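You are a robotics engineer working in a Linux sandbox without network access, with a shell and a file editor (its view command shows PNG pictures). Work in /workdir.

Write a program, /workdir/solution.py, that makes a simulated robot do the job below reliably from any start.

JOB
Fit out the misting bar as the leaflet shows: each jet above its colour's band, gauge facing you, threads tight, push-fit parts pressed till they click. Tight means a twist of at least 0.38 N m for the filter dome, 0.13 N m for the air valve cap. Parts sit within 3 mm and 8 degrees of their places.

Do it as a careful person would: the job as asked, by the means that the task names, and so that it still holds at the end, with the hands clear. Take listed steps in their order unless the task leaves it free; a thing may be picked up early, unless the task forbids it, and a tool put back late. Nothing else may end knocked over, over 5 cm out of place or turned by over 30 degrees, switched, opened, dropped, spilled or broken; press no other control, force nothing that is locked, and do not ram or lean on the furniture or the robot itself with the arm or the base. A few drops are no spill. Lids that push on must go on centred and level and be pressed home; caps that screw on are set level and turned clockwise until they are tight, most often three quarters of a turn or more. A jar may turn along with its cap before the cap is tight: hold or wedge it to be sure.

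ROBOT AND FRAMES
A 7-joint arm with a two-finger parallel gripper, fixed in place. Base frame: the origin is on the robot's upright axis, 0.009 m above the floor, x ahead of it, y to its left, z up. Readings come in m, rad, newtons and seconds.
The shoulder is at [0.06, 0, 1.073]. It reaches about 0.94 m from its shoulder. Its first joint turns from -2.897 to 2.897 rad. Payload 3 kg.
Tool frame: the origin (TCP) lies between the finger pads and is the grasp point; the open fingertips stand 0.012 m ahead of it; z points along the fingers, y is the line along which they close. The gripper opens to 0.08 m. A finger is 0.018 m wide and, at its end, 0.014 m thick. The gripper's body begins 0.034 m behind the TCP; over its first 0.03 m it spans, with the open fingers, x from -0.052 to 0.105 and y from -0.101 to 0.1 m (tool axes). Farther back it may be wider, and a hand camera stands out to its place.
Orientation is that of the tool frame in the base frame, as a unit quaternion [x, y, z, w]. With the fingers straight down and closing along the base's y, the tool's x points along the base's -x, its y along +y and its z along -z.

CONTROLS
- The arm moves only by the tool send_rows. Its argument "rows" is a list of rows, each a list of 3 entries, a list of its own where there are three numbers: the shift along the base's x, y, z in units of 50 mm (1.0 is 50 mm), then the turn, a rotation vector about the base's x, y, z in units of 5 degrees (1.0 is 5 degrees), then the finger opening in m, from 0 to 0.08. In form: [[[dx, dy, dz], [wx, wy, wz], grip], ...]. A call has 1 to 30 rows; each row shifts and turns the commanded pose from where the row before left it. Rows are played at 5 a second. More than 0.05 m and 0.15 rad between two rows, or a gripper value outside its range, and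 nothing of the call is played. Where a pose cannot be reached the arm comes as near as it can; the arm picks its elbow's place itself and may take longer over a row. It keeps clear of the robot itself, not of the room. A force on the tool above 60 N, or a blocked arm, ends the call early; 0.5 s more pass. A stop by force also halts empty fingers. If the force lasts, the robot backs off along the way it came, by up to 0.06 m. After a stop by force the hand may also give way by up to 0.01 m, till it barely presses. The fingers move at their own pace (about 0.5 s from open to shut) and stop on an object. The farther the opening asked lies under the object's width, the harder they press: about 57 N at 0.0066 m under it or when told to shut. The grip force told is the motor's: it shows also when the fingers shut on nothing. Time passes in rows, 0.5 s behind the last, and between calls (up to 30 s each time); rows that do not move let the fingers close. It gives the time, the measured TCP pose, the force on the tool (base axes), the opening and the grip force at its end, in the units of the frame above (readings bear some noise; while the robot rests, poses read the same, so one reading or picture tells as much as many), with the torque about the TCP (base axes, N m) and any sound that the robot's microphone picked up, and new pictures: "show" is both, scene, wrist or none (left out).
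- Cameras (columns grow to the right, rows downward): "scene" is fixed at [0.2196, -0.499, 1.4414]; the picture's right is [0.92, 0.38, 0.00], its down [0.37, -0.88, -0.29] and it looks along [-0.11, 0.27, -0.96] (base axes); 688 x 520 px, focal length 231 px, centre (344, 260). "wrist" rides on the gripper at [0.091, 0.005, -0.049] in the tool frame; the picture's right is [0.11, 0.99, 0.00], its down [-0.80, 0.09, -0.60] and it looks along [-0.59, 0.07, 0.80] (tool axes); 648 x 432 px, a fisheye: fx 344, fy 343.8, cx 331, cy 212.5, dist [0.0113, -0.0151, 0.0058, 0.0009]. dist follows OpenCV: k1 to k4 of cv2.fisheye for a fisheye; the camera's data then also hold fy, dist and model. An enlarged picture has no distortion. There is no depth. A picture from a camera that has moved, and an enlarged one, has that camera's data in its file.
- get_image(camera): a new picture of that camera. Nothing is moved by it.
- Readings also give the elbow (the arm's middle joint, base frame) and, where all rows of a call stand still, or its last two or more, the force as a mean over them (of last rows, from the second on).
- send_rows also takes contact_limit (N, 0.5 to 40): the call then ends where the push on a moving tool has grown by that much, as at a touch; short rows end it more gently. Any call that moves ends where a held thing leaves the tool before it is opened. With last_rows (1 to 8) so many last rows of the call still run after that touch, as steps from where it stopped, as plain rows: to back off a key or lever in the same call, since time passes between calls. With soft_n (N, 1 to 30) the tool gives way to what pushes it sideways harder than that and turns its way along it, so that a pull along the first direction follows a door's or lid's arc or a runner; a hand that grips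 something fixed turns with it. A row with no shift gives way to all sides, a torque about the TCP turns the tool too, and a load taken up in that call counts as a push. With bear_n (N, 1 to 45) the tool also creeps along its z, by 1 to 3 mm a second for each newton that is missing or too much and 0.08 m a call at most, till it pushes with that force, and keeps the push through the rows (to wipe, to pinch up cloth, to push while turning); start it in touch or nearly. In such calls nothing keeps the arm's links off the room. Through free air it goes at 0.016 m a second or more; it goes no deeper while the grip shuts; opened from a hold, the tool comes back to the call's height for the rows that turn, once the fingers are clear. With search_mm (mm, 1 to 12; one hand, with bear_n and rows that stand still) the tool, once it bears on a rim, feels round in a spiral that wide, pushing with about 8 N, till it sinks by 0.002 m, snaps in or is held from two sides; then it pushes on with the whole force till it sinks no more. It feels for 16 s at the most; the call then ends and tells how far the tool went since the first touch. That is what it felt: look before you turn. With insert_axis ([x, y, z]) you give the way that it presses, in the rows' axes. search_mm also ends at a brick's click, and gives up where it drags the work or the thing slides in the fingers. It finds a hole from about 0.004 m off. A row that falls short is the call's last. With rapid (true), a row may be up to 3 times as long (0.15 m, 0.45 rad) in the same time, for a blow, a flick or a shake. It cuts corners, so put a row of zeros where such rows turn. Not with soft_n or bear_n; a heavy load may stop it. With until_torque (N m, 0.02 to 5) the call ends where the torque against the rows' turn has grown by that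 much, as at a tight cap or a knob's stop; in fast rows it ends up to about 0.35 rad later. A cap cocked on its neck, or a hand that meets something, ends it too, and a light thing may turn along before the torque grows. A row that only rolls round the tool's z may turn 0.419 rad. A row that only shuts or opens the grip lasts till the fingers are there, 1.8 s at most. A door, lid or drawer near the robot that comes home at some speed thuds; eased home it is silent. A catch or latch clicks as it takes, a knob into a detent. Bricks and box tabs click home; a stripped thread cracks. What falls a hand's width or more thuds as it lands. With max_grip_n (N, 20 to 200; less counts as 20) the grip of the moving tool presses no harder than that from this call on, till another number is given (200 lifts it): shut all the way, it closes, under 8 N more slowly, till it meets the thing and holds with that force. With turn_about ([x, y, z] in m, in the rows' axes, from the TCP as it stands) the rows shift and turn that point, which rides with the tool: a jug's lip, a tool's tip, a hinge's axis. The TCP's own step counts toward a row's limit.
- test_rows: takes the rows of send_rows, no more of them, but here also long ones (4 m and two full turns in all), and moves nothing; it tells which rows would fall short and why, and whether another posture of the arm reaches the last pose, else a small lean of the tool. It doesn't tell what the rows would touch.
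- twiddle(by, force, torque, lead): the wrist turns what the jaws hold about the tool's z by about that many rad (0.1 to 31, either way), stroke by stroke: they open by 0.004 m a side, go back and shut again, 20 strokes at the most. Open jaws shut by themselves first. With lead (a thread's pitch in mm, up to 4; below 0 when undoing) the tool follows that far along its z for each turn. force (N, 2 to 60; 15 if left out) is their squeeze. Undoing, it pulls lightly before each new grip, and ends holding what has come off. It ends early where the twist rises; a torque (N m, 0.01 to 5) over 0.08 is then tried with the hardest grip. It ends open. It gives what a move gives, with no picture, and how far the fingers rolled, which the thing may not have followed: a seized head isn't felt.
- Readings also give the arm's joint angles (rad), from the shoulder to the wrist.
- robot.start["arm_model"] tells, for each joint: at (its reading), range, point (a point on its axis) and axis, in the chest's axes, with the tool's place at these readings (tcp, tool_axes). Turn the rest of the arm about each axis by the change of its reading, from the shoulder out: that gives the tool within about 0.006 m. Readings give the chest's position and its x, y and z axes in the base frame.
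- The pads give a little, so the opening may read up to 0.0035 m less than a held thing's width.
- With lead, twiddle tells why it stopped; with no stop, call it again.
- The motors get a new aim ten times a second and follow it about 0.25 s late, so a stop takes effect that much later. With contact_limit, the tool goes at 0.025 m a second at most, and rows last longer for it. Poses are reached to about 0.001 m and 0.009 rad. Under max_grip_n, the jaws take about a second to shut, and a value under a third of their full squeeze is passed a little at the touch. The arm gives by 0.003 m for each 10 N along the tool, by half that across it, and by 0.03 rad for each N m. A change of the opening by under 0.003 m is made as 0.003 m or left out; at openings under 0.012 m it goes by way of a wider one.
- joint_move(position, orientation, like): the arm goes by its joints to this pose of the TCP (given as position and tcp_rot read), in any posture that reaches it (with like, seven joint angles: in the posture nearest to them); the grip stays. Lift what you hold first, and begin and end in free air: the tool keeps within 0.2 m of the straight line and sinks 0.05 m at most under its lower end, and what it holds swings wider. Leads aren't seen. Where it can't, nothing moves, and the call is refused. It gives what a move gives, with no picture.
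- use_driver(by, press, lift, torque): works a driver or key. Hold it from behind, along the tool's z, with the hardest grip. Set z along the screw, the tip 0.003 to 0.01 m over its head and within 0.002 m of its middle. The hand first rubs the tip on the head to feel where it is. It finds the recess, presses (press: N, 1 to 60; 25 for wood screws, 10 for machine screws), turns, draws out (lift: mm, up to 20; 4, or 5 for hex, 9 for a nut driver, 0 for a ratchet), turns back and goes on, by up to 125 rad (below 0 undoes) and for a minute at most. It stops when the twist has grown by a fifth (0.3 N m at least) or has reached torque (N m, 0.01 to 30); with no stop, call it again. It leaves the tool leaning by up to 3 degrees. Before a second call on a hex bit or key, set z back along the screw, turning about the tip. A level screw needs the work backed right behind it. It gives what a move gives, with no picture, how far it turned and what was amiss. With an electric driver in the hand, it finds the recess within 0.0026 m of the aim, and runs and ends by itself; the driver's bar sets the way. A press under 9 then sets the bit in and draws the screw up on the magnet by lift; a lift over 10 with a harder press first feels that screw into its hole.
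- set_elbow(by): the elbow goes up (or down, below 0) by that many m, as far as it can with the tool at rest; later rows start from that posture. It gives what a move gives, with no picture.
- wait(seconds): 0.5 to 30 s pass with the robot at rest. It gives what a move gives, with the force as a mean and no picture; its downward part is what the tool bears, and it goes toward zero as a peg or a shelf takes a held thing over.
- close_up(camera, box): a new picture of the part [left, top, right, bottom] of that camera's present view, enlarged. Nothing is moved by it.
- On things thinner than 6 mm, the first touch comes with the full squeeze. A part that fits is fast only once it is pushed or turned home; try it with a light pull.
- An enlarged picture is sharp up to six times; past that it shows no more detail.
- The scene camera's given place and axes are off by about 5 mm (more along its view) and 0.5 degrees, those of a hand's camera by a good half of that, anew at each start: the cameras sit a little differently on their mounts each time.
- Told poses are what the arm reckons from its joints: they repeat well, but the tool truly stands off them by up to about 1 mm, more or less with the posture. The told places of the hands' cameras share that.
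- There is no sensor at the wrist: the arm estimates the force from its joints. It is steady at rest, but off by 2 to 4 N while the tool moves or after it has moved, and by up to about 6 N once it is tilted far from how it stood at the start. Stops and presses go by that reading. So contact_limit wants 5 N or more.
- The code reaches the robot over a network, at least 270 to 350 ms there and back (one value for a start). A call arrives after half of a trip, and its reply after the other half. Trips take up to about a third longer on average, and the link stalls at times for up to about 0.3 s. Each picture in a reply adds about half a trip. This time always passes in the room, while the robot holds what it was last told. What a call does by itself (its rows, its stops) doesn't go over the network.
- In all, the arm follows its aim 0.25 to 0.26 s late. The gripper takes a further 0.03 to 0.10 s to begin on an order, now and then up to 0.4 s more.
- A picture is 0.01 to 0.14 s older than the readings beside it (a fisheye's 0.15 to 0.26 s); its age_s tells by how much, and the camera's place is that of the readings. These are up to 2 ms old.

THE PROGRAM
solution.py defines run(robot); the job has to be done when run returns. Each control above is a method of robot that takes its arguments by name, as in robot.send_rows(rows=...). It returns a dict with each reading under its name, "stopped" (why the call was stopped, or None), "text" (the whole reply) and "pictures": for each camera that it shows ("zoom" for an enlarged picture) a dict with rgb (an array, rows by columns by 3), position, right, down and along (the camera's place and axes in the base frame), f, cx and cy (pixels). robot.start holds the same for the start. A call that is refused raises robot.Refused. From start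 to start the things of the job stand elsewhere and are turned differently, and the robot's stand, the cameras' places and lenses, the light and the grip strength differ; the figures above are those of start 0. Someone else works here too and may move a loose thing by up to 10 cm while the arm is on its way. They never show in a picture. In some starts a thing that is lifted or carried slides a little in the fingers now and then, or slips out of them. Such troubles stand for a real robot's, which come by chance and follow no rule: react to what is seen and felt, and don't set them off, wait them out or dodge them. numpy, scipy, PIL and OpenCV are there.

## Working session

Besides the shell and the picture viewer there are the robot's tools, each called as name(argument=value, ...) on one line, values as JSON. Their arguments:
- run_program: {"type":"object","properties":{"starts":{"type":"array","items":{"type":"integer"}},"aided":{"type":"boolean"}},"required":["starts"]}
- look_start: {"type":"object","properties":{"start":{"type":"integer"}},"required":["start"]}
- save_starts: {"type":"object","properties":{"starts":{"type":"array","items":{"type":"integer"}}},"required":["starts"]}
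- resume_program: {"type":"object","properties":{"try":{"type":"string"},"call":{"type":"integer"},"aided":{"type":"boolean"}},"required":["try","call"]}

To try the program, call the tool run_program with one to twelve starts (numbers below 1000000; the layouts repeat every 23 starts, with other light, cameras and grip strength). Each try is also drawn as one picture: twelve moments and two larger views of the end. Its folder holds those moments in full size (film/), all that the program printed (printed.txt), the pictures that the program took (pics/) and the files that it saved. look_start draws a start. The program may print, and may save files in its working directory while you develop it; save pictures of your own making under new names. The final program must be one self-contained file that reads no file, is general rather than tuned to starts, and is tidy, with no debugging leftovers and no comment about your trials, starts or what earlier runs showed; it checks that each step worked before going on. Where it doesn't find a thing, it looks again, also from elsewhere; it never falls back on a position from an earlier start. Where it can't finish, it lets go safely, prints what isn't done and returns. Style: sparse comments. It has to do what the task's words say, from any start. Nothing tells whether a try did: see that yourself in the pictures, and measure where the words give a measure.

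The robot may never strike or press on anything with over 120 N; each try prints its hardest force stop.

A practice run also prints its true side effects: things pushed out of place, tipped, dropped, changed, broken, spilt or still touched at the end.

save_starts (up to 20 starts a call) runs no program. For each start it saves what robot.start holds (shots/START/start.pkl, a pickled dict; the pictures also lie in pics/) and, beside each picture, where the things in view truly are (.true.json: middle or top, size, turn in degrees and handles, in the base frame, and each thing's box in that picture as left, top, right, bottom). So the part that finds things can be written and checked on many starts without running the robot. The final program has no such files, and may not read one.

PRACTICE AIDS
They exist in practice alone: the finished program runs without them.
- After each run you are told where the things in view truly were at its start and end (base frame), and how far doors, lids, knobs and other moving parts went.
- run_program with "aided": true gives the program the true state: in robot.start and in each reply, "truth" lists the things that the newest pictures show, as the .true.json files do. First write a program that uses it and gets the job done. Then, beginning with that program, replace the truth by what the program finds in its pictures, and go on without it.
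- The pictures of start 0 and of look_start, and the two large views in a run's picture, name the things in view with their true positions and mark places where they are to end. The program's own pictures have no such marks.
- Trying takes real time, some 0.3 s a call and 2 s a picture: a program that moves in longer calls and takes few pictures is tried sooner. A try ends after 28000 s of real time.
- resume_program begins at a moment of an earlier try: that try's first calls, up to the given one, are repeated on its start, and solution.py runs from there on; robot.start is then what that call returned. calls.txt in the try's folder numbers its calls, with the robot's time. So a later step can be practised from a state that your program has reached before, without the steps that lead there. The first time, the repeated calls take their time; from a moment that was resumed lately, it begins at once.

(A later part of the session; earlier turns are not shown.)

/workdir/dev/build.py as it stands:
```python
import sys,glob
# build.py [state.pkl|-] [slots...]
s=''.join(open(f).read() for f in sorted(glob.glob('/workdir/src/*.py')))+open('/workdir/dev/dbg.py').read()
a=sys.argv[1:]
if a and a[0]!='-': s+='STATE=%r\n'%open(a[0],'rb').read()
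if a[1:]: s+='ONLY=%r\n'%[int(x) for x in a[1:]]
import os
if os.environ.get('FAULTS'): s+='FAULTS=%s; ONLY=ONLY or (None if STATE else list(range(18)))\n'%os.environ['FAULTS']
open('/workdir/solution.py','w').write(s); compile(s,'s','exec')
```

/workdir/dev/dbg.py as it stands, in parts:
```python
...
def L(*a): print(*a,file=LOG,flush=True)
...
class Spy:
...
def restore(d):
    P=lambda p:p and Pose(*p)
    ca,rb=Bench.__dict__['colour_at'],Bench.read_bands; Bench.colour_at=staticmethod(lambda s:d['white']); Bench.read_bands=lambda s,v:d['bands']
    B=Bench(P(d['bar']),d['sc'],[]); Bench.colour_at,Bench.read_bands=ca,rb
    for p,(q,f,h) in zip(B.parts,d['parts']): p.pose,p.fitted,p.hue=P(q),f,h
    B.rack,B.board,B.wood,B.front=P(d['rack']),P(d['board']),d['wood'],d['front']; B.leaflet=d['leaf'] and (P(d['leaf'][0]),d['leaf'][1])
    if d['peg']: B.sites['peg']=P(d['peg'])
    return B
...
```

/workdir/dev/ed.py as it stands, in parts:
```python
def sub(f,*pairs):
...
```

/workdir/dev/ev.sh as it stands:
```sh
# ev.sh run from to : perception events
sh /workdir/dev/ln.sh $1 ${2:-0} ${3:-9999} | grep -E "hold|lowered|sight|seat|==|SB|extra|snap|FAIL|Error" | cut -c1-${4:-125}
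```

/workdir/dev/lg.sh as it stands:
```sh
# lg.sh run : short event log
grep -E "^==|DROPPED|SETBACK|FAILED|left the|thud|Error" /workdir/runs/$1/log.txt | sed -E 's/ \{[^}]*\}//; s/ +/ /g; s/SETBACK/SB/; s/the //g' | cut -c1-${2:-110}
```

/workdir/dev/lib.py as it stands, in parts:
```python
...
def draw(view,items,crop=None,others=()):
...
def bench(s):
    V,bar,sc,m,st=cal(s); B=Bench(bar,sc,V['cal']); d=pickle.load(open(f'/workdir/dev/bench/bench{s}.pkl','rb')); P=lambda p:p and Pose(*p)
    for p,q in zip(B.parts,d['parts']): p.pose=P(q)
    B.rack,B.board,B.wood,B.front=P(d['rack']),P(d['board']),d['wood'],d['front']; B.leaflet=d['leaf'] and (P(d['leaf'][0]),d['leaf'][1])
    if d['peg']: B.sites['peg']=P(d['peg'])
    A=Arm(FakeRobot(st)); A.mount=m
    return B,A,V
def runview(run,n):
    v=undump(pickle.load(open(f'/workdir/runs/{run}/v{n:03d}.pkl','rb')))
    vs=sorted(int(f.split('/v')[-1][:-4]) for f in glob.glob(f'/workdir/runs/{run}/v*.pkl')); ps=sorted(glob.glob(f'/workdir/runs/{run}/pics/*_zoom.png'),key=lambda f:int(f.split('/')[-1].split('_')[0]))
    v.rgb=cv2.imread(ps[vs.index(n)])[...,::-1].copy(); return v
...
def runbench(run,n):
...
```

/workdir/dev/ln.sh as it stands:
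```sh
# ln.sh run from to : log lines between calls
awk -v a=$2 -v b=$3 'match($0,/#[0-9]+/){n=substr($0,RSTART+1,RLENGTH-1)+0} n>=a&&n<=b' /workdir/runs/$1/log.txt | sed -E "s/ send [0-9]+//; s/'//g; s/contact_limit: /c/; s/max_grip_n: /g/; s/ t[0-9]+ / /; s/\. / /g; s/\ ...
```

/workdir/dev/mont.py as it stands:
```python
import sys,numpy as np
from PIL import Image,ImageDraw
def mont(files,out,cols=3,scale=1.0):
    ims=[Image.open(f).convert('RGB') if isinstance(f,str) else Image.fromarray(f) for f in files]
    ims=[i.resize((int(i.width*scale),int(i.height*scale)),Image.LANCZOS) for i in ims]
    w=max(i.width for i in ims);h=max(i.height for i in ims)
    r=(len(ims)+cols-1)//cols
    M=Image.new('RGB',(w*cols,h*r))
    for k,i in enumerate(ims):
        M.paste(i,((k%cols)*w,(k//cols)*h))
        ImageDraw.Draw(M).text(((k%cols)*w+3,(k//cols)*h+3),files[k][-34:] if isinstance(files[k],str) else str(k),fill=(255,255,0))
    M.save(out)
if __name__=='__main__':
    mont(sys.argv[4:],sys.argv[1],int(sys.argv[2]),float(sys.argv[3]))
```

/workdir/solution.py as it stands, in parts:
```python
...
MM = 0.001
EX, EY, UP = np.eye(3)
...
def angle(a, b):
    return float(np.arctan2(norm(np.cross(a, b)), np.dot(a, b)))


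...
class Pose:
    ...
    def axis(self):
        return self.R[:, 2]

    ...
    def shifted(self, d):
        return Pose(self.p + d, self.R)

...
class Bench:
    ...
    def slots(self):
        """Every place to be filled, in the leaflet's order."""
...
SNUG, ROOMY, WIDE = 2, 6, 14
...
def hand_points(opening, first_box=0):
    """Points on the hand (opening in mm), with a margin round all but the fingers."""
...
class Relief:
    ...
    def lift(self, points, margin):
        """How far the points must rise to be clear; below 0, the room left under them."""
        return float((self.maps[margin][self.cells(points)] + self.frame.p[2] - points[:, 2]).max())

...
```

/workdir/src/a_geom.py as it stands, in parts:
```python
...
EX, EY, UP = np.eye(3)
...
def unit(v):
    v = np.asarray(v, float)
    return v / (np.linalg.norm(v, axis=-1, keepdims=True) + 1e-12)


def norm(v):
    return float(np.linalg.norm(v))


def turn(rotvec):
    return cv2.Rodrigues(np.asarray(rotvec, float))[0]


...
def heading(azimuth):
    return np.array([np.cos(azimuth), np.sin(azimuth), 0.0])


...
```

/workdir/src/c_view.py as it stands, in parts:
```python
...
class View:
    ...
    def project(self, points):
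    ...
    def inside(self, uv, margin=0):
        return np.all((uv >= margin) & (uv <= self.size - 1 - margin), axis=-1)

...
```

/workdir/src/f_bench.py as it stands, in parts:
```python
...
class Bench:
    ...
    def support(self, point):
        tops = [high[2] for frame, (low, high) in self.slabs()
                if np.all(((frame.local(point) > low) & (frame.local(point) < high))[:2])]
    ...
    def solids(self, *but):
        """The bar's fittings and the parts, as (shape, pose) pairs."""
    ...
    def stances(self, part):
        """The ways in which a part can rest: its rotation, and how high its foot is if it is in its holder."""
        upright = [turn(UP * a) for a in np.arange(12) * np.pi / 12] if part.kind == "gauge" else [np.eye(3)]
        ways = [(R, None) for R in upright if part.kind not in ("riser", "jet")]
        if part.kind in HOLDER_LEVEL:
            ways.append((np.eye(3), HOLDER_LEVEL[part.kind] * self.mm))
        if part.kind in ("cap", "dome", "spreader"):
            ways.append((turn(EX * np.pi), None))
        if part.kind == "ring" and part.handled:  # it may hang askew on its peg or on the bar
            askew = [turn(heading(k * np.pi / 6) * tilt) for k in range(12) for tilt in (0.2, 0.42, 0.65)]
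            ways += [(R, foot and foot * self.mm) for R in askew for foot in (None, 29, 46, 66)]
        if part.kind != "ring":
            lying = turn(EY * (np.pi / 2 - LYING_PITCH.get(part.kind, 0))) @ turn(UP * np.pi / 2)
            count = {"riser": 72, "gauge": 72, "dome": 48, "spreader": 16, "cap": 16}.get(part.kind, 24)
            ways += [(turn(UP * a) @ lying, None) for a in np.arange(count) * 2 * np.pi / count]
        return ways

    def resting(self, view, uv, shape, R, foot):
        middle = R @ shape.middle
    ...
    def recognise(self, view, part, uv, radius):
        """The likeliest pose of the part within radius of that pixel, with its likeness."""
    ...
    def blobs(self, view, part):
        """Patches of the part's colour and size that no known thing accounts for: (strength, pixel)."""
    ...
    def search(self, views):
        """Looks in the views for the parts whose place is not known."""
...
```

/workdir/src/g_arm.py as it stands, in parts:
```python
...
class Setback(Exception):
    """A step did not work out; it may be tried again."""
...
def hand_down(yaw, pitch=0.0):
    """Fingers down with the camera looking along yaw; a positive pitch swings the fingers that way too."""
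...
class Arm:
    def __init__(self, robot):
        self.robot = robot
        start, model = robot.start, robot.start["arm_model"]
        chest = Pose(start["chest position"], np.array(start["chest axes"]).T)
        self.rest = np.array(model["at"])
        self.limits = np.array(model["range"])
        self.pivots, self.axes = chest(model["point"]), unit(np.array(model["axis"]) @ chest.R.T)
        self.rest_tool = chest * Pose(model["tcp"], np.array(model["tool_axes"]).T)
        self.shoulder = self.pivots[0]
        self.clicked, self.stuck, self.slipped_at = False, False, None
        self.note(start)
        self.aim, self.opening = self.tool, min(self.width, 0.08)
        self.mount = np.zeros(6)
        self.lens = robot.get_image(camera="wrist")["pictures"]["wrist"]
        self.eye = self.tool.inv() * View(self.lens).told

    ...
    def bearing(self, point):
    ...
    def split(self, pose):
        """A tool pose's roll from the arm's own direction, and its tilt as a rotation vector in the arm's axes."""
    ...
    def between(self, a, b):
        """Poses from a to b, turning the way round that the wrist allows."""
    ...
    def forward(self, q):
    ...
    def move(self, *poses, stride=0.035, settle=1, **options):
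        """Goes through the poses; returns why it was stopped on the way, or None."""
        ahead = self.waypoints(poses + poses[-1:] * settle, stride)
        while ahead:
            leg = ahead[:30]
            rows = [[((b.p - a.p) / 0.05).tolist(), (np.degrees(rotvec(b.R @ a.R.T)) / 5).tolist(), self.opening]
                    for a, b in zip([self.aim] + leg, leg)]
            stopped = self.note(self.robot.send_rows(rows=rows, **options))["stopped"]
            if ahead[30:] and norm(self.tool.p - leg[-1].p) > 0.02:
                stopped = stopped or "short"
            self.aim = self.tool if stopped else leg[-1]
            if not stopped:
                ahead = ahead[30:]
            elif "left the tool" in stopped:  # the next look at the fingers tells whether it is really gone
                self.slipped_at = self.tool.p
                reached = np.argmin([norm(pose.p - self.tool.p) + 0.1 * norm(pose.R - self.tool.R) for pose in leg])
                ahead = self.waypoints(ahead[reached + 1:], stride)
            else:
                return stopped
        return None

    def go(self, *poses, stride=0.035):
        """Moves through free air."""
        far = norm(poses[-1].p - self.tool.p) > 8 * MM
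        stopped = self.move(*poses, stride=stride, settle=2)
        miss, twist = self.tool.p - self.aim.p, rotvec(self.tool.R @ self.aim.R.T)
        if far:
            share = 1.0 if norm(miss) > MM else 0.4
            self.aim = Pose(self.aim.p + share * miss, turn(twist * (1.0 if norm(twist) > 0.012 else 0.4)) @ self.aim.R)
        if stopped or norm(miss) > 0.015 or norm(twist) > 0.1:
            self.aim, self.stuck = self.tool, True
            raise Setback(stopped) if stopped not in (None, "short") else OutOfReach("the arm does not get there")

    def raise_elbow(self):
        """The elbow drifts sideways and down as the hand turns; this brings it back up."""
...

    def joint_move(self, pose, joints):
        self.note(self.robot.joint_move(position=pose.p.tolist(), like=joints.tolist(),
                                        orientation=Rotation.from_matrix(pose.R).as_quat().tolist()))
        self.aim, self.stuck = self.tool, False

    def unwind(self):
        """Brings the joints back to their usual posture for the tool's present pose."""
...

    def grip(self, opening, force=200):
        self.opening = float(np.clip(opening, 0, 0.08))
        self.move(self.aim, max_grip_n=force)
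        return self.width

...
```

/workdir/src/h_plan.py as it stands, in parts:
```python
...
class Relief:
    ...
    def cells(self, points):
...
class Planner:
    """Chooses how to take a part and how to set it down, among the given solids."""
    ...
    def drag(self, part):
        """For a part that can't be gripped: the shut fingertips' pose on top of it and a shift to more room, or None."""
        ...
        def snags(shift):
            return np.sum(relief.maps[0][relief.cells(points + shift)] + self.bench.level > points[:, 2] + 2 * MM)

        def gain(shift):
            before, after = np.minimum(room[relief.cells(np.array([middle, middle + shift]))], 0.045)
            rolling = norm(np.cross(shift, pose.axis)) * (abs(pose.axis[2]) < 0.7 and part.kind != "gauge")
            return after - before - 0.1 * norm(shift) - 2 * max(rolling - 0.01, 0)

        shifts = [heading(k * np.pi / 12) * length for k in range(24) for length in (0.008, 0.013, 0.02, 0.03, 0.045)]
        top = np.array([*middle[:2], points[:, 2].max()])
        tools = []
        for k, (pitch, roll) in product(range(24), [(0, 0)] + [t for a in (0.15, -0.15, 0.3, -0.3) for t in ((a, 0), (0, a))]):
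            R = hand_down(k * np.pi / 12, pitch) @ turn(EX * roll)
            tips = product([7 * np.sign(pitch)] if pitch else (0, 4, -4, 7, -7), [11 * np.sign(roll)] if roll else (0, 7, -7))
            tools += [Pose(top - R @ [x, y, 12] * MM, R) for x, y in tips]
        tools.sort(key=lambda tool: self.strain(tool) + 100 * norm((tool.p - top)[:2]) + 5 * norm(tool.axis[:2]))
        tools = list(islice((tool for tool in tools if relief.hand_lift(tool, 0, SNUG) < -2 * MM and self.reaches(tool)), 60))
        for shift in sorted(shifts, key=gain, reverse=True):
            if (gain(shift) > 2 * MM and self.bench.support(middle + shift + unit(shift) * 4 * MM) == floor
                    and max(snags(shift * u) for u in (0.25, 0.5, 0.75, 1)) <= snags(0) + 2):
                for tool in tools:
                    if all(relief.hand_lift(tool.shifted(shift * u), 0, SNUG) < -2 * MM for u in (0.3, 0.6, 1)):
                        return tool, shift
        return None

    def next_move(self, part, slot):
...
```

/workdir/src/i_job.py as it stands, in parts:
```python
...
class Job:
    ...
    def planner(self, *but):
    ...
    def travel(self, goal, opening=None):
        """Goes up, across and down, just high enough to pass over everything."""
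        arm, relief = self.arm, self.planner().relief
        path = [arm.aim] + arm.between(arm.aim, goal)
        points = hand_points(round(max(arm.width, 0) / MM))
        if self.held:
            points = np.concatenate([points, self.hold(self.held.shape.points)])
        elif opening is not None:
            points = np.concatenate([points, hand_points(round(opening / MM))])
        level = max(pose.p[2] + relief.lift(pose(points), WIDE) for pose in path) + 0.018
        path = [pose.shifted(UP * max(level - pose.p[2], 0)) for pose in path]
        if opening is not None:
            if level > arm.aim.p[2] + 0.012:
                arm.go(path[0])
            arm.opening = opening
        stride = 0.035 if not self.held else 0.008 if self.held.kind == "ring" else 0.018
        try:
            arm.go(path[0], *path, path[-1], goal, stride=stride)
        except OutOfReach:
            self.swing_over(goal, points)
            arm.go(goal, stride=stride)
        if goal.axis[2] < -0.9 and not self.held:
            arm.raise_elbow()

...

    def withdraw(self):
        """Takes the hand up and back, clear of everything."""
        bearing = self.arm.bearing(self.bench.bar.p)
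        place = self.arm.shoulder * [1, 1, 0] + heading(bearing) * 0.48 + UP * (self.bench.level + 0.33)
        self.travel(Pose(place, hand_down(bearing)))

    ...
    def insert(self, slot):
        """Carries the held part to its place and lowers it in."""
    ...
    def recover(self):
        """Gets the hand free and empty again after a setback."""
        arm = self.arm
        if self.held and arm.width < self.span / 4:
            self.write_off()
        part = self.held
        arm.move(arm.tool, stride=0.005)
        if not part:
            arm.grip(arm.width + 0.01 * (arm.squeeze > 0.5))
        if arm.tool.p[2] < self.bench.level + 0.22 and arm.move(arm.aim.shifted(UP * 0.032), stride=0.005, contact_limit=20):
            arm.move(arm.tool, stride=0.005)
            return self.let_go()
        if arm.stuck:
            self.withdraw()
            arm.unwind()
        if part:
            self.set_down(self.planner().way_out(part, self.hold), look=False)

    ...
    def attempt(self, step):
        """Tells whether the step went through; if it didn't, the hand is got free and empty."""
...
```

```bash
cd /workdir && cat dev/ed.py && cat > /tmp/e.py <<'E'
import sys; sys.path.insert(0,'/workdir/dev'); from ed import sub
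sub('g_arm.py',
(("    def joint_move(self, pose, joints):","    def grip(self"),'''    def ease_wrist(self, clear):
        """Tips the hand till the wrist has its usual bend again, keeping each pose at the height clear(pose) or above."""
        for _ in range(40):
            q, self.aim = self.joints, self.tool
            step = np.r_[0, 0, 0, 0, -q[4], max(0.6 - q[5], 0), np.clip(q[4] + q[6], *self.limits[6] + [0.7, -0.7]) - q[6]]
            if np.abs(step).max() < 0.2:
                return
            step[5] *= q[5] < 0.35 or abs(q[4]) < 1
            pose = Pose(self.tool.p, self.forward(q + np.clip(step, -0.14, 0.14))[0].R)
            if self.move(pose.shifted(UP * max(clear(pose) - pose.p[2], 0)), stride=0.02):
                raise Setback("the wrist does not come free")

'''),
("        self.clicked, self.stuck, self.slipped_at = False, False, None","        self.clicked, self.slipped_at = False, None"),
("            self.aim, self.stuck = self.tool, True\n","            self.aim = self.tool\n"))
sub('i_job.py',
(("        arm, relief = self.arm, self.planner().relief\n        path","    def withdraw"),'''        def clear(pose):
            return pose.p[2] + relief.lift(pose(points), WIDE) + 0.018

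        def cross():
            path = [arm.aim] + arm.between(arm.aim, goal)
            level = max(map(clear, path))
            path = [pose.shifted(UP * max(level - pose.p[2], 0)) for pose in path]
            if opening is not None:
                if level > arm.aim.p[2] + 0.012:
                    arm.go(path[0])
                arm.opening = opening
            arm.go(path[0], *path, path[-1], goal, stride=0.035 if not self.held else 0.008 if self.held.kind == "ring" else 0.018)

        arm, relief = self.arm, self.planner().relief
        points = hand_points(round(max(arm.width, 0) / MM))
        if self.held:
            points = np.concatenate([points, self.hold(self.held.shape.points)])
        elif opening is not None:
            points = np.concatenate([points, hand_points(round(opening / MM))])
        try:
            cross()
        except OutOfReach:
            arm.ease_wrist(clear)
            arm.raise_elbow()
            cross()
        if goal.axis[2] < -0.9 and not self.held:
            arm.raise_elbow()

'''),
('''        if arm.stuck:
            self.withdraw()
            arm.unwind()
''',''))
E
python /tmp/e.py; grep -n "stuck\|unwind\|joint_move" src/*.py; grep -n -B3 "at its end" runs/049_start97/log.txt | sed -E "s/out of reach, approached as far as the arm can//; s/\(1 is at the shoulder\)//; s/ +/ /g" | cut -c1-190 | head -8; ls runs/052_start117/s4[89]* runs/054_start144/s62*
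cat > /tmp/x.py <<'E'

def run(robot):
    robot=Spy(robot); job=Job(robot); arm=job.arm; arm.opening=0
    d=pickle.loads(STATE); job.bench=restore(d); job.arm.mount=d['mount']; job.slots=job.bench.slots()
    old=Arm.note
    def note(s,r):
        old(s,r); L('     q',s.joints,'tilt %.0f'%np.degrees(angle(s.tool.axis,-UP))); return r
    Arm.note=note
    start=arm.tool
    p=job.bench.bar([0,0,0.16]); goal=Pose(p,hand_down(arm.bearing(p),0.8))
    print(job.attempt(lambda:job.travel(goal)),arm.joints)
    print(job.attempt(lambda:job.travel(start)),arm.joints)
E
python dev/build.py runs/054_start144/s623.pkl && cat /tmp/x.py >> solution.py
```

```text
def sub(f,*pairs):
    f='/workdir/'+(f if '/' in f else 'src/'+f); s=open(f).read()
    for a,b in pairs:
        if isinstance(a,tuple):
            i=s.index(a[0]); j=s.index(a[1],i) if a[1] else len(s); s=s[:i]+b+s[j:]
        else:
            assert a in s,a; s=s.replace(a,b)
    open(f,'w').write(s)
911- #663 send 7 t1510 [-131.3 -68.7 161.9] F [ 2. 3. -0.] w21.1 g38.9 
912- extra {'hardest press of base, trunk or arm so far': '37 N', 'stops so far': 1} q [-1.57 -0.45 2.18 2.22 -2. -0.46 2.01]
913- #664 send 20 t1511 [-130.6 -69.5 201.2] F [ 1. 3. -1.] w21.1 g39.3 
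914: extra {'': 'row 3 (row 3: joint 6, 7 at its end ; short by 0.01 m and 0.017 rad)', 'hardest press of base, trunk or arm so far': '37 N', 'stops so far': 1} q [-1.37 -0.47 1.94 2.2 -2.04
--
916- extra {'hardest press of base, trunk or arm so far': '37 N', 'stops so far': 1} q [-1.37 -0.47 1.94 2.2 -2.04 -0.57 2.07]
917-DROPPED #665 spreader [ 41. -29.1 211. ]
918- #666 send 29 t1514 [-129.6 -69.9 203.9] F [0. 5. 0.] w21.1 g39.5 
runs/052_start117/s483.pkl
runs/054_start144/s623.pkl
```

resume_program(try="054_start144", call=630)

```text
start 144: the program ran to its end; ended at 1793 s after 3 calls; force stops 0; side effects: mb jet is still touched; picture: runs/056_start144/film.png
truly, at the start (base frame, m): seal ring middle [0.167, 0.579, 0.759], turned 95.0 degrees; valve float middle [0.084, 0.56, 0.751], turned -94.0 degrees; mesh cartridge middle [0.206, 0.659, 0.762], turned 42.0 degrees; filter dome middle [0.161, 0.709, 0.757], turned 23.0 degrees; air valve cap middle [0.705, 0.212, 0.746], turned 139.0 degrees; small pressure gauge middle [0.299, 0.461, 0.744], turned 175.0 degrees; mist riser middle [0.396, 0.363, 0.775], turned -131.0 degrees; mist riser middle [0.412, 0.31, 0.775], turned 2.0 degrees; mist riser middle [0.429, 0.256, 0.775], turned 145.0 degrees; mist riser middle [0.446, 0.203, 0.775], turned 136.0 degrees; blue jet middle [0.393, 0.53, 0.749], turned 68.0 degrees; orange jet middle [0.184, 0.436, 0.742], turned 93.0 degrees; green jet middle [0.647, 0.3, 0.742], turned -135.0 degrees; red jet middle [0.682, 0.327, 0.742], turned 127.0 degrees; mist spreader middle [0.446, 0.364, 0.743], turned 28.0 degrees; mist spreader middle [0.587, 0.166, 0.743], turned -162.0 degrees
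truly, at the end (base frame, m): seal ring middle [0.33, 0.661, 0.79], turned 141.0 degrees; filter dome middle [0.33, 0.661, 0.822], turned 42.0 degrees; air valve cap middle [0.548, 0.364, 0.809], turned -176.0 degrees; small pressure gauge middle [0.369, 0.608, 0.808], turned -54.0 degrees; mist riser middle [0.405, 0.559, 0.813], turned -126.0 degrees; mist riser middle [0.441, 0.511, 0.813], turned 23.0 degrees; mist riser middle [0.512, 0.413, 0.813], turned -132.0 degrees; mist riser middle [0.477, 0.462, 0.813], turned 156.0 degrees; blue jet middle [0.34, 0.416, 0.869], turned -84.0 degrees; green jet middle [0.647, 0.3, 0.742], turned -135.0 degrees; red jet middle [0.682, 0.327, 0.742], turned 127.0 degrees; mist spreader middle [0.209, 0.588, 0.743], turned -8.0 degrees; mist spreader middle [0.587, 0.166, 0.743], turned -162.0 degrees; mist spreader middle [0.299, 0.55, 0.743], turned -137.0 degrees; mist spreader middle [0.116, 0.666, 0.743], turned -155.0 degrees; misting parts block middle [0.392, 0.274, 0.741], turned -73.0 degrees
True [ 0.61  0.6   0.55  2.19  0.56 -0.48 -0.69]
True [ 1.78  0.56 -0.38  2.28  1.74 -0.56 -3.64]
```

```bash
cd /workdir && sed -i 's/goal=Pose(p,hand_down(arm.bearing(p),0.8))/goal=Pose(p,hand_down(arm.bearing(p)+3.1,-0.3))/' /tmp/x.py && python dev/build.py runs/054_start144/s623.pkl && cat /tmp/x.py >> solution.py
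```

```text
(no output)
```

resume_program(try="054_start144", call=630)

```text
start 144: the program ran to its end; ended at 1813 s after 19 calls; force stops 0; side effects: mb jet is still touched; picture: runs/057_start144/film.png
truly, at the start (base frame, m): seal ring middle [0.167, 0.579, 0.759], turned 95.0 degrees; valve float middle [0.084, 0.56, 0.751], turned -94.0 degrees; mesh cartridge middle [0.206, 0.659, 0.762], turned 42.0 degrees; filter dome middle [0.161, 0.709, 0.757], turned 23.0 degrees; air valve cap middle [0.705, 0.212, 0.746], turned 139.0 degrees; small pressure gauge middle [0.299, 0.461, 0.744], turned 175.0 degrees; mist riser middle [0.396, 0.363, 0.775], turned -131.0 degrees; mist riser middle [0.412, 0.31, 0.775], turned 2.0 degrees; mist riser middle [0.429, 0.256, 0.775], turned 145.0 degrees; mist riser middle [0.446, 0.203, 0.775], turned 136.0 degrees; blue jet middle [0.393, 0.53, 0.749], turned 68.0 degrees; orange jet middle [0.184, 0.436, 0.742], turned 93.0 degrees; green jet middle [0.647, 0.3, 0.742], turned -135.0 degrees; red jet middle [0.682, 0.327, 0.742], turned 127.0 degrees; mist spreader middle [0.446, 0.364, 0.743], turned 28.0 degrees; mist spreader middle [0.587, 0.166, 0.743], turned -162.0 degrees
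truly, at the end (base frame, m): seal ring middle [0.33, 0.661, 0.79], turned 141.0 degrees; filter dome middle [0.33, 0.661, 0.822], turned 42.0 degrees; air valve cap middle [0.548, 0.364, 0.809], turned -176.0 degrees; small pressure gauge middle [0.369, 0.608, 0.808], turned -54.0 degrees; mist riser middle [0.405, 0.559, 0.813], turned -126.0 degrees; mist riser middle [0.441, 0.511, 0.813], turned 23.0 degrees; mist riser middle [0.512, 0.413, 0.813], turned -132.0 degrees; mist riser middle [0.477, 0.462, 0.813], turned 156.0 degrees; blue jet middle [0.34, 0.415, 0.869], turned -84.0 degrees; orange jet middle [0.184, 0.436, 0.742], turned 93.0 degrees; green jet middle [0.647, 0.3, 0.742], turned -135.0 degrees; red jet middle [0.682, 0.327, 0.742], turned 127.0 degrees; mist spreader middle [0.209, 0.588, 0.743], turned -8.0 degrees; mist spreader middle [0.587, 0.166, 0.743], turned -162.0 degrees; mist spreader middle [0.299, 0.55, 0.743], turned -137.0 degrees; mist spreader middle [0.116, 0.666, 0.743], turned -155.0 degrees
True [ 0.98  0.45  0.03  2.03 -0.08  0.36 -3.04]
True [ 1.6   0.2  -0.53  2.48 -1.6   0.51 -0.71]
```

```bash
cd /workdir && sh dev/ln.sh 057_start144 0 100 | cut -c1-110 | paste - - | cut -c1-170| head -50
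```

```text
 #2 [ 75.9 -139.9 147.2] F [ 2 -0 0] w14.5 g35.6 	 extra {out of reach, approached as far as arm can: row 3 (row 3: joint 6, 7 at its end (1 is at shoulder); sh
 q [ 1.77 0.55 -0.37 2.29 1.73 -0.57 -3.65] tilt 45	 #3 [ 75.9 -139.1 147.2] F [-0 1 -1] w14.5 g35.5 
 q [ 1.88 0.46 -0.51 2.45 1.43 -0.4 -3.36] tilt 40	 #4 [ 76.4 -139.8 147.6] F [ 1 1 -2] w14.5 g34.7 
 q [ 1.86 0.36 -0.56 2.51 1.27 -0.26 -3.28] tilt 33	 #5 [ 76.6 -139.5 146.9] F [ 0 0 -2] w14.5 g35.4 
 q [ 2 0.34 -0.77 2.52 1.19 -0.04 -3.25] tilt 27	 #6 [ 76.5 -139.6 147.2] F [-1 1 -2] w14.5 g34.8 
 q [ 2.1 0.32 -0.95 2.53 1.02 0.16 -3.14] tilt 20	 #7 [ 76.5 -139.9 147.3] F [-0 0 -2] w14.5 g35.4 
 q [ 2.17 0.35 -1.08 2.49 0.87 0.38 -3.03] tilt 13	 #8 [ 76.4 -139.6 146.9] F [-0 -0 -2] w14.5 g35.2 
 q [ 2.15 0.41 -1.13 2.4 0.74 0.61 -2.92] tilt 5	 #9 [ 75.6 -139 146.7] F [ 1 -0 -2] w14.5 g35.3 
 q [ 2.2 0.46 -1.16 2.38 0.68 0.64 -2.82] tilt 3	 #10 [ 76 -139.6 147.2] F [-0 -0 -1] w14.5 g35.3 
 q [ 2.26 0.54 -1.21 2.37 0.64 0.69 -2.75] tilt 6	 #11 [ 76.2 -139.8 147.1] F [ 1 0 -1] w14.5 g35.6 
 q [ 2.3 0.61 -1.23 2.35 0.6 0.72 -2.65] tilt 11	 #12 [ 76.2 -139.8 147.1] F [ 0 -0 -1] w14.5 g34.7 
 q [ 2.33 0.68 -1.25 2.32 0.56 0.76 -2.56] tilt 16	 #13 [ 76.2 -139.3 147.7] F [ 0 -0 -2] w14.5 g34.9 
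 q [ 2.37 0.76 -1.27 2.3 0.52 0.8 -2.46] tilt 22	 #14 [ 76 -139.3 147.4] F [ 1 1 -2] w14.5 g35.4 
 q [ 2.31 0.67 -1.19 2.3 0.23 0.76 -2.2 ] tilt 28	 #15 [ 76.3 -139.2 147.1] F [ 1 -0 -1] w14.5 g35.3 
 q [ 2.35 0.74 -1.21 2.29 0.2 0.78 -2.12] tilt 33	 #16 [ 76.2 -138.7 146.9] F [1 0 0] w14.5 g35.3 
 q [ 2.29 0.65 -1.13 2.28 -0.09 0.79 -1.85] tilt 39	 #17 set_ 0 {by: 0.3} [ 76.2 -139.8 146.9] F [ 2 -0 -0] w14.5 g35.5 
 extra {out of reach, approached as far as arm can: row 1} q [ 1.61 0.32 -0.46 2.25 -0.65 0.93 -1.46]	 q [ 1.61 0.32 -0.46 2.25 -0.65 0.93 -1.46] tilt 39
 #18 [ 0.4 -0.6 160.5] F [ 2 -0 -3] w14.5 g35.5 	 q [ 0.98 0.45 0.03 2.03 -0.08 0.36 -3.04] tilt 17
 #19 [ 76.5 -140.7 141.1] F [ 0 0 -1] w14.5 g35.1 	 q [ 1.6 0.2 -0.53 2.48 -1.6 0.51 -0.71] tilt 45
```

```bash
cd /workdir && cat > /tmp/e.py <<'E'
import sys; sys.path.insert(0,'/workdir/dev'); from ed import sub
sub('g_arm.py',
(("        for _ in range(40):\n            q, self.aim","            pose = Pose(self.tool.p, self.forward"),'''        low, high = [-0.8, 0.6, self.limits[6, 0] + 1.3], [0.8, np.inf, self.limits[6, 1] - 1.3]
        for _ in range(40):
            q, self.aim = self.joints, self.tool
            step = np.r_[q[:4], np.clip(q[4:], low, high)] - q
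            if np.abs(step).max() < 0.2:
                return
            step[5] *= q[5] < 0.35 or abs(q[4]) < 1
'''))
E
python /tmp/e.py; python dev/build.py runs/052_start117/s483.pkl && cat /tmp/x.py >> solution.py
```

```text
(no output)
```

resume_program(try="052_start117", call=493)

```text
start 117: the program ran to its end; ended at 1171 s after 19 calls; force stops 0; side effects: mb top is still touched; picture: runs/058_start117/film.png
truly, at the start (base frame, m): seal ring middle [0.176, 0.351, 0.77], turned 7.0 degrees; valve float middle [0.409, 0.31, 0.761], turned -28.0 degrees; mesh cartridge middle [-0.037, 0.38, 0.773], turned 113.0 degrees; filter dome middle [0.096, 0.553, 0.769], turned 103.0 degrees; air valve cap middle [0.365, 0.339, 0.756], turned -6.0 degrees; small pressure gauge middle [0.148, 0.434, 0.754], turned -131.0 degrees; mist riser middle [0.516, 0.442, 0.788], turned -5.0 degrees; mist riser middle [0.575, 0.454, 0.788], turned 46.0 degrees; mist riser middle [0.633, 0.467, 0.788], turned 125.0 degrees; mist riser middle [0.692, 0.479, 0.788], turned -86.0 degrees; blue jet middle [0.788, 0.382, 0.752], turned -32.0 degrees; orange jet middle [0.571, 0.504, 0.752], turned -143.0 degrees; green jet middle [0.496, 0.316, 0.752], turned 124.0 degrees; red jet middle [0.45, 0.524, 0.752], turned 33.0 degrees; mist spreader middle [0.31, 0.506, 0.753], turned -92.0 degrees; mist spreader middle [0.308, 0.392, 0.753], turned 62.0 degrees
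truly, at the end (base frame, m): seal ring middle [0.209, 0.568, 0.803], turned -9.0 degrees; filter dome middle [0.209, 0.567, 0.838], turned 42.0 degrees; air valve cap middle [0.602, 0.595, 0.824], turned 117.0 degrees; small pressure gauge middle [0.278, 0.572, 0.822], turned 4.0 degrees; mist riser middle [0.343, 0.577, 0.828], turned 14.0 degrees; mist riser middle [0.408, 0.582, 0.828], turned 65.0 degrees; mist riser middle [0.473, 0.586, 0.828], turned 143.0 degrees; mist riser middle [0.537, 0.591, 0.828], turned -67.0 degrees; blue jet middle [0.343, 0.577, 0.874], turned -166.0 degrees; orange jet middle [0.408, 0.582, 0.874], turned -178.0 degrees; green jet middle [0.473, 0.586, 0.874], turned -116.0 degrees; red jet middle [0.537, 0.591, 0.874], turned -82.0 degrees; mist spreader middle [0.31, 0.506, 0.753], turned -92.0 degrees; mist spreader middle [0.343, 0.577, 0.891], turned 97.0 degrees; mist spreader middle [0.243, 0.459, 0.817], turned 44.0 degrees; mist spreader middle [0.715, 0.549, 0.753], turned 161.0 degrees
True [ 0.85  0.41  0.26  2.08 -0.27  0.37 -2.91]
True [ 0.57  0.42  0.61  2.4   1.72  0.21 -2.76]
```

```bash
cd /workdir && sh dev/ln.sh 058_start117 0 100 | grep -v extra | cut -c1-60 | paste - - | cut -c1-170| head -50
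```

```text
 #2 [ -99 -114.2 95.1] F [-2 -0 0] w13.2 g40.1 	 q [ 0.12 0.75 0.98 2.09 2.85 -0.26 2.08] tilt 35
 #3 [ -98.9 -114.5 95 ] F [-2 3 2] w13.2 g40.2 	 q [ 0.07 0.67 1.02 2.22 2.74 -0.05 1.96] tilt 40
 #4 [ -99.2 -114.5 94.9] F [-3 -0 4] w13.2 g40.6 	 q [0.02 0.62 1.04 2.33 2.6 0.15 1.82] tilt 48
 #5 [ -99.1 -113.6 103.6] F [-3 0 2] w13.2 g40.0 	 q [-0.05 0.58 1.07 2.43 2.45 0.35 1.69] tilt 56
 #6 [ -99.2 -114.5 114.4] F [-3 2 4] w13.2 g39.8 	 q [-0.1 0.55 1.07 2.5 2.3 0.53 1.54] tilt 64
 #7 [ -99.5 -114.2 115.7] F [-3 0 3] w13.2 g39.5 	 q [-0.09 0.53 1.05 2.5 2.14 0.55 1.43] tilt 64
 #8 [ -99.2 -114.1 115.9] F [-3 2 3] w13.2 g39.5 	 q [-0.06 0.51 1.02 2.49 1.98 0.57 1.32] tilt 64
 #9 [ -99.5 -114.1 116 ] F [-3 0 3] w13.2 g39.8 	 q [-0.04 0.49 1 2.48 1.83 0.58 1.21] tilt 63
 #10 [ -99.4 -114.2 116 ] F [-3 -0 1] w13.2 g39.6 	 q [-0.01 0.48 0.97 2.47 1.68 0.59 1.08] tilt 62
 #11 [ -99.3 -114 115.8] F [-2 1 2] w13.2 g39.7 	 q [0.01 0.48 0.94 2.46 1.53 0.61 0.96] tilt 60
 #12 [ -99.8 -114.1 115.8] F [-3 0 3] w13.2 g39.6 	 q [0.03 0.47 0.92 2.44 1.39 0.62 0.84] tilt 58
 #13 [ -99 -114.2 115.5] F [-4 -0 2] w13.2 g40.5 	 q [0.06 0.46 0.9 2.42 1.24 0.64 0.79] tilt 55
 #14 [ -99.2 -114.4 115.9] F [-2 1 2] w13.2 g39.9 	 q [0.1 0.45 0.87 2.41 1.11 0.65 0.79] tilt 52
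 #15 [ -99.4 -114.1 116.2] F [-3 -1 3] w13.2 g39.7 	 q [0.13 0.43 0.84 2.39 0.99 0.67 0.78] tilt 49
 #16 [-38.5 -45.7 189.8] F [-3 0 1] w13.2 g39.6 	 q [ 0.11 0.38 0.98 2.28 0.08 0.39 -1.31] tilt 25
 #17 [ 0.9 4.3 170.9] F [ 4 8 26] w13.2 g34.5 	 q [ 0.29 0.58 0.84 2.02 -0.85 0.53 -2.53] tilt 18
 #18 set_ 0 {by: 0.3} [ 1 3.6 170.4] F [ 1 6 21] w13.0 g33.7	 q [ 0.85 0.41 0.26 2.08 -0.27 0.37 -2.91] tilt 18
 #19 [-102.6 -118.9 65.9] F [-2 1 2] w13.0 g33.2 	 q [ 0.57 0.42 0.61 2.4 1.72 0.21 -2.76] tilt 35
```

```bash
cd /workdir && sh dev/lg.sh 054_start151 | tail -12; sh dev/lg.sh 054_start145 | grep -n "red jet" | head -12; cat > /tmp/m.py <<'E'
import cv2,sys,numpy as np
ims=[cv2.imread(f'/workdir/runs/{r}/film.png')[600:,40:600] for r in sys.argv[1:]]
while len(ims)%2: ims.append(ims[0]*0)
cv2.imwrite('/tmp/a.png',np.vstack([np.hstack(ims[i:i+2]) for i in range(0,len(ims),2)]))
E
cp /tmp/m.py dev/ends.py; python dev/ends.py 054_start151 054_start145 054_start139 054_start157
```

```text
== #271 slot 4 dome [-132.4 0.5 67.7] tilt 0.9 az -95
== #280 slot 5 gauge [-279.9 -75. 10.3] tilt 89.9 az -93
 #288 send 10 t752 [-281.8 -120.5 185.8] F [ 1. -1. 1.] w50.2 g0.0 thud 
DROPPED #289 gauge [-282.3 -120.4 169.1]
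SB check_hold gauge has slipped out of fingers
== #294 slot 5 gauge None
SB advance gauge is not to be found
== #355 slot 5 gauge None
SB advance gauge is not to be found
== #432 slot 5 gauge None
SB advance gauge is not to be found
FAILED gauge
2:DROPPED #52 red jet [257.4 -74.4 120.6]
3:SB check_hold red jet has slipped out of fingers
47:== #611 slot 13 red jet [276.7 -62.5 7.5] tilt 89.7 az 162
48:SB advance there is no room to grip red jet
49:== #618 slot 13 red jet [276.4 -62.6 8.4] tilt 89.9 az 163
50:SB advance there is no room to grip red jet
51:== #625 slot 13 red jet [276.6 -62.6 8.3] tilt 90.3 az 162
52:SB advance there is no room to grip red jet
53:== #648 slot 13 red jet [276.5 -62.5 8.3] tilt 90.1 az 162
54:SB advance there is no room to grip red jet
55:== #655 slot 13 red jet [276.5 -62.8 8.4] tilt 89.9 az 163
56:SB advance there is no room to grip red jet
```

View /tmp/a.png

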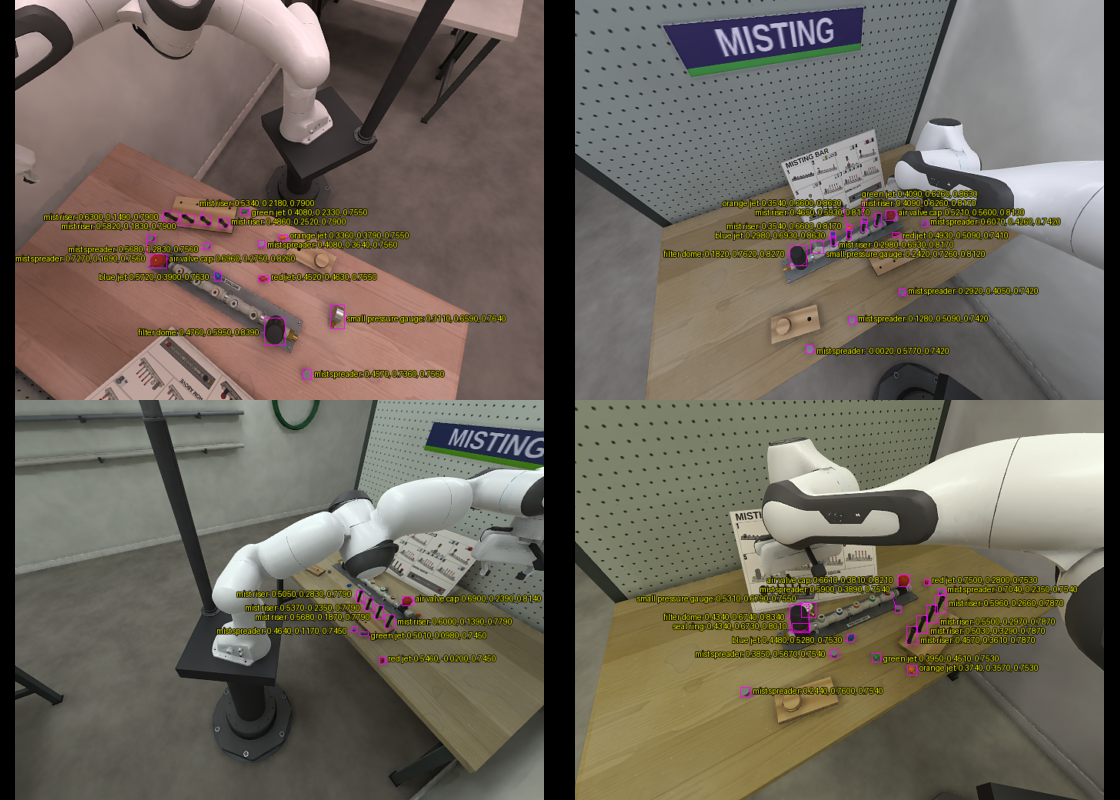

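```bash
cd /workdir && cat dev/t10.py; sh dev/ev.sh 054_start145 44 75; cat > /tmp/r3.py <<'E'
import sys; sys.path.insert(0,'/workdir/dev')
from lib import *
B,A=runbench('054_start145',618)
part=[p for p in B.parts if p.name=='red jet'][0]
P=Planner(A,B,B.solids())
y,x=P.relief.cells(part.pose(part.shape.middle)[None]); y,x=y[0],x[0]
h=P.relief.maps[0][y-130:y+130,x-160:x+160][::-1]
cv2.imwrite('/tmp/a.png',cv2.resize(cv2.applyColorMap(np.uint8(np.clip(np.sqrt(h/0.16),0,1)*255),cv2.COLORMAP_TURBO),None,fx=2,fy=2,interpolation=0))
E
python /tmp/r3.py
```

```text
from mc2 import *
ims=[]
for c in sys.argv[1:]:
    B,A,part,slot=load('cases/%s.pkl'%c); P=Planner(A,B,B.solids(part)); H=P.relief.maps[SNUG]
    im=cv2.applyColorMap(np.uint8(np.clip(np.sqrt(H/0.14),0,1)*255),cv2.COLORMAP_VIRIDIS)
    im[P.relief.cells(part.pose(part.shape.skin))]=(0,0,255); m=part.pose(part.shape.middle)
    y,x=P.relief.cells(m[None]); y,x=int(y[0]),int(x[0])
    yy,xx=P.relief.cells(np.array([part.pose.p,m-heading(A.bearing(m))*.12])); cv2.circle(im,(int(xx[0]),int(yy[0])),2,(255,255,255),-1); cv2.circle(im,(int(xx[1]),int(yy[1])),4,(255,255,255),1)
    ng=sum(P.grasp(part,part.pose,w,(SNUG,)) is not None for w in P.ways(part,part.pose))
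    im=im[y-130:y+130,x-150:x+150][::-1].copy(); cv2.putText(im,'%s r%.2f grasps %d'%(c,norm((m-A.shoulder)[:2]),ng),(3,12),0,.45,(255,255,255)); ims.append(im)
ims+=[0*im]*(-len(ims)%4)
cv2.imwrite('/tmp/a.png',np.vstack([np.hstack(ims[i:i+4]) for i in range(0,len(ims),4)]))
 sight#45 red jet 0.97 [177.4 -26.3 15.8] tilt 89.7 az -34 moved [0 0.1 0.1]
SB check_hold red jet has slipped out of fingers
== #59 slot 0 float [ 3 -131.4 -0.2] tilt 0.5 az -140
 sight#61 float 1.00 [ 3 -131.8 0.1] tilt 0.3 az -85 moved [ 0 -0.4 0.3]
 hold#67 float 1.00 d [ 0.35 0.12 -0.23] rot [ 0.12 0.15 -0 ] grip [0.35 0.12 2.89]
 lowered#70: calls 1 tool-lowest [0.3 0.3 0.8] allowed 1.5 lean 0
 seat#73 float 0.98 [259.4 -0 52.2] tilt 0.0 az 130 moved [0 0 0.3]
== #73 slot 1 ring [-250.9 -166.4 24.3] tilt 1.2 az -141
 sight#75 ring 0.97 [-250.1 -166.4 25.4] tilt 0.3 az 123 moved [0.8 0 1.1]
```

View /tmp/a.png

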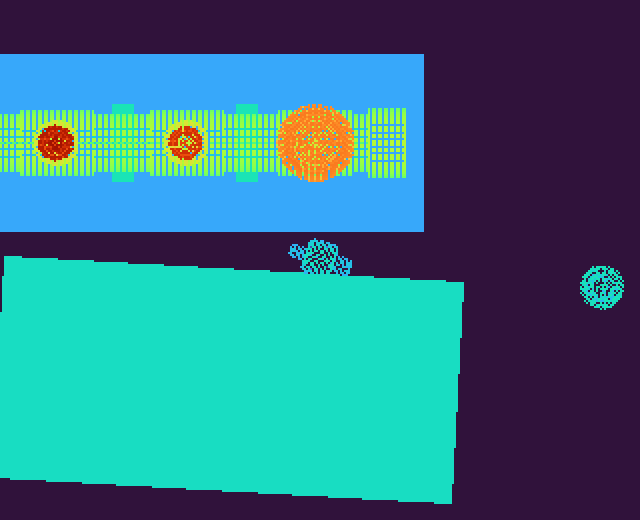

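```bash
cd /workdir && cat > /tmp/e.py <<'E'
import sys; sys.path.insert(0,'/workdir/dev'); from ed import sub
sub('h_plan.py',
('''* (abs(pose.axis[2]) < 0.7 and part.kind != "gauge")
''','''* (abs(pose.axis[2]) < 0.7 and part.kind != "gauge" and not part.cornered)
'''),
('''        shifts = [heading(k * np.pi / 12) * length for k in range(24) for length in (0.008, 0.013, 0.02, 0.03, 0.045)]
''','''        lengths = [0.008, 0.013, 0.02, 0.03, 0.045] + [0.07, 0.1, 0.14] * part.cornered
        shifts = [self.bench.bar.R @ heading(k * np.pi / 12) * length for k in range(24) for length in lengths]
'''))
sub('f_bench.py',
('''            ways += [(turn(UP * a) @ lying, None) for a in np.arange(count) * 2 * np.pi / count]
''','''            ways += [(turn(UP * a) @ lying, None) for a in np.arange(count) * 2 * np.pi / count]
        if part.kind == "gauge":  # on its rim and the end of its stem
            ways += [(turn(UP * a) @ turn(EY * np.radians(67.5)), None) for a in np.arange(72) * np.pi / 36]
'''))
E
python /tmp/e.py; cat > /tmp/r3.py <<'E'
import sys; sys.path.insert(0,'/workdir/dev')
from lib import *
B,A=runbench('054_start145',618)
part=[p for p in B.parts if p.name=='red jet'][0]; part.cornered=True
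r=Planner(A,B,B.solids(part)).drag(part); print(r and r[1]@B.bar.R)
run='054_start151'; B,A=runbench(run,294); g=[p for p in B.parts if p.name=='gauge'][0]; g.handled=True
vs=sorted(int(f.split('/v')[-1][:-4]) for f in glob.glob(f'/workdir/runs/{run}/v*.pkl')); vs=[n for n in vs if 294<n<355]; print(vs)
c=np.array([0.311,0.659,0.764]); ims=[]
for n in vs:
    v=runview(run,n)
    if v.inside(v.project(c),30):
        l,po=B.recognise(v,g,v.project(c),0.03); print(n,l,po and po.R[2],[ (round(s,2),round(norm(uv-v.project(c)))) for s,uv in B.blobs(v,g) if norm(uv-v.project(c))<60])
        if po: ims.append(draw(v,[(g.shape,po)],250))
cv2.imwrite('/tmp/a.png',np.hstack(ims[:5])[...,::-1])
B.search([runview(run,vs[0])]); print(g.pose and g.pose.R[2])
if g.pose:
    P=Planner(A,B,B.solids(g)); r=P.next_move(g,B.slots()[5]); print(r[0].cost,r[0].width,r[0].hold.axis,r[1])
E
python /tmp/r3.py
```

```text
None
[297, 300, 302, 304, 306, 308, 310, 312, 314, 316, 319, 321, 323, 325, 327, 329, 331, 333, 336, 339, 341, 343, 345, 347, 349, 351, 353]
297 0.8160919075762417 [-0.9192  0.0017  0.3937] [(0.29, 21)]
304 0.9602716993879906 [-0.9178 -0.0087  0.3969] [(0.35, 48)]
306 0.8365585090912164 [-0.9193 -0.0385  0.3917] [(0.29, 14)]
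308 0.88849908905439 [-0.9213 -0.004   0.3888] [(0.39, 28)]
316 0.9267651638369673 [-0.915   0.0091  0.4035] [(0.28, 22)]
325 0.39285002350107495 [-0.0019 -0.0292  0.9996] [(0.29, 15)]
327 1.0387127272417396 [-0.9241  0.0127  0.3819] [(0.39, 21)]
336 0.8602338204824852 [-0.9146 -0.006   0.4042] [(0.29, 26)]
345 0.9048443559561394 [-0.9187  0.0269  0.3941] [(0.33, 17)]
347 1.0560415647889478 [-0.9189 -0.0069  0.3945] [(0.24, 29)]
349 1.0759538600678573 [-0.9174 -0.0116  0.3977] [(0.23, 45)]
[-0.9194  0.0017  0.3934]
1.000649906270561 0.021684896824603922 [ 0.5855 -0.     -0.8107] None
```

View /tmp/a.png

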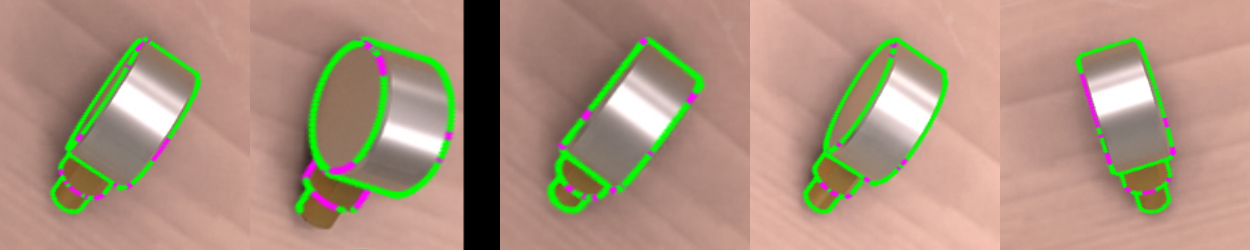

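```bash
cd /workdir && cat > /tmp/r3.py <<'E'
import sys; sys.path.insert(0,'/workdir/dev')
from lib import *
import lib
src=open('/workdir/src/h_plan.py').read().replace("        for shift in sorted(shifts, key=gain, reverse=True):\n","        print(len(tools),snags(0),norm(middle-self.arm.shoulder))\n        for shift in sorted(shifts, key=gain, reverse=True):\n            if abs((shift@self.bench.bar.R)[1])<1e-3: print(shift@self.bench.bar.R,gain(shift),[snags(shift*u) for u in (.25,.5,.75,1)],self.bench.support(middle + shift + unit(shift) * 4 * MM) == floor)\n")
exec(src,lib.__dict__)
B,A=runbench('054_start145',618)
part=[p for p in B.parts if p.name=='red jet'][0]; part.cornered=True
r=lib.Planner(A,B,B.solids(part)).drag(part); print(r and r[1]@B.bar.R)
E
python /tmp/r3.py; ls dev/*.py | tr '\n' ' '
```

```text
0 14 0.7459025320861545
[ 0.1 -0.   0. ] 0.013165897 [np.int64(6), np.int64(0), np.int64(0), np.int64(0)] True
[ 0.013 -0.     0.   ] -0.0007093003 [np.int64(14), np.int64(10), np.int64(10), np.int64(7)] True
[ 0.008 -0.     0.   ] -0.0008 [np.int64(14), np.int64(14), np.int64(10), np.int64(10)] True
[ 0.02 -0.    0.  ] -0.0009999999 [np.int64(14), np.int64(10), np.int64(7), np.int64(7)] True
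[ 0.03 -0.    0.  ] -0.0014093001 [np.int64(10), np.int64(7), np.int64(7), np.int64(3)] True
[-0.008  0.     0.   ] -0.0017999997 [np.int64(15), np.int64(20), np.int64(20), np.int64(20)] True
[-0.013  0.     0.   ] -0.0022999998 [np.int64(17), np.int64(20), np.int64(22), np.int64(22)] True
[0.045 0.    0.   ] -0.0024999995 [np.int64(10), np.int64(7), np.int64(3), np.int64(0)] True
[0.07 0.   0.  ] -0.0029999996 [np.int64(7), np.int64(3), np.int64(0), np.int64(0)] True
[-0.02  0.    0.  ] -0.0029999998 [np.int64(20), np.int64(22), np.int64(22), np.int64(28)] True
[-0.03  0.    0.  ] -0.005 [np.int64(20), np.int64(22), np.int64(34), np.int64(38)] True
[-0.045  0.     0.   ] -0.0075 [np.int64(22), np.int64(34), np.int64(43), np.int64(52)] True
[-0.07  0.    0.  ] -0.011 [np.int64(27), np.int64(43), np.int64(58), np.int64(63)] True
[-0.1  0.   0. ] -0.015999999 [np.int64(36), np.int64(55), np.int64(67), np.int64(85)] True
[0.14 0.   0.  ] -0.018 [np.int64(3), np.int64(0), np.int64(0), np.int64(22)] True
[-0.14  0.    0.  ] -0.02 [np.int64(43), np.int64(63), np.int64(86), np.int64(118)] False
None
dev/base0.py dev/build.py dev/dbg.py dev/drops.py dev/e1.py dev/e2.py dev/e3.py dev/e4.py dev/e5.py dev/ed.py dev/ends.py dev/ins.py dev/jets.py dev/jets2.py dev/lib.py dev/mc.py dev/mc2.py dev/mc3.py dev/meas.py dev/meas1.py dev/meas2.py dev/meas3.py dev/meas4.py dev/mont.py dev/moved.py dev/ring.py dev/ring2.py dev/slips.py dev/summ.py dev/t1.py dev/t10.py dev/t11.py dev/t12.py dev/t2.py dev/t3.py dev/t4.py dev/t5.py dev/t6.py dev/t7.py dev/t8.py dev/t9.py dev/x0.py dev/x1.py dev/x2.py dev/x3.py dev/x4.py dev/x5.py dev/x6.py 
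```

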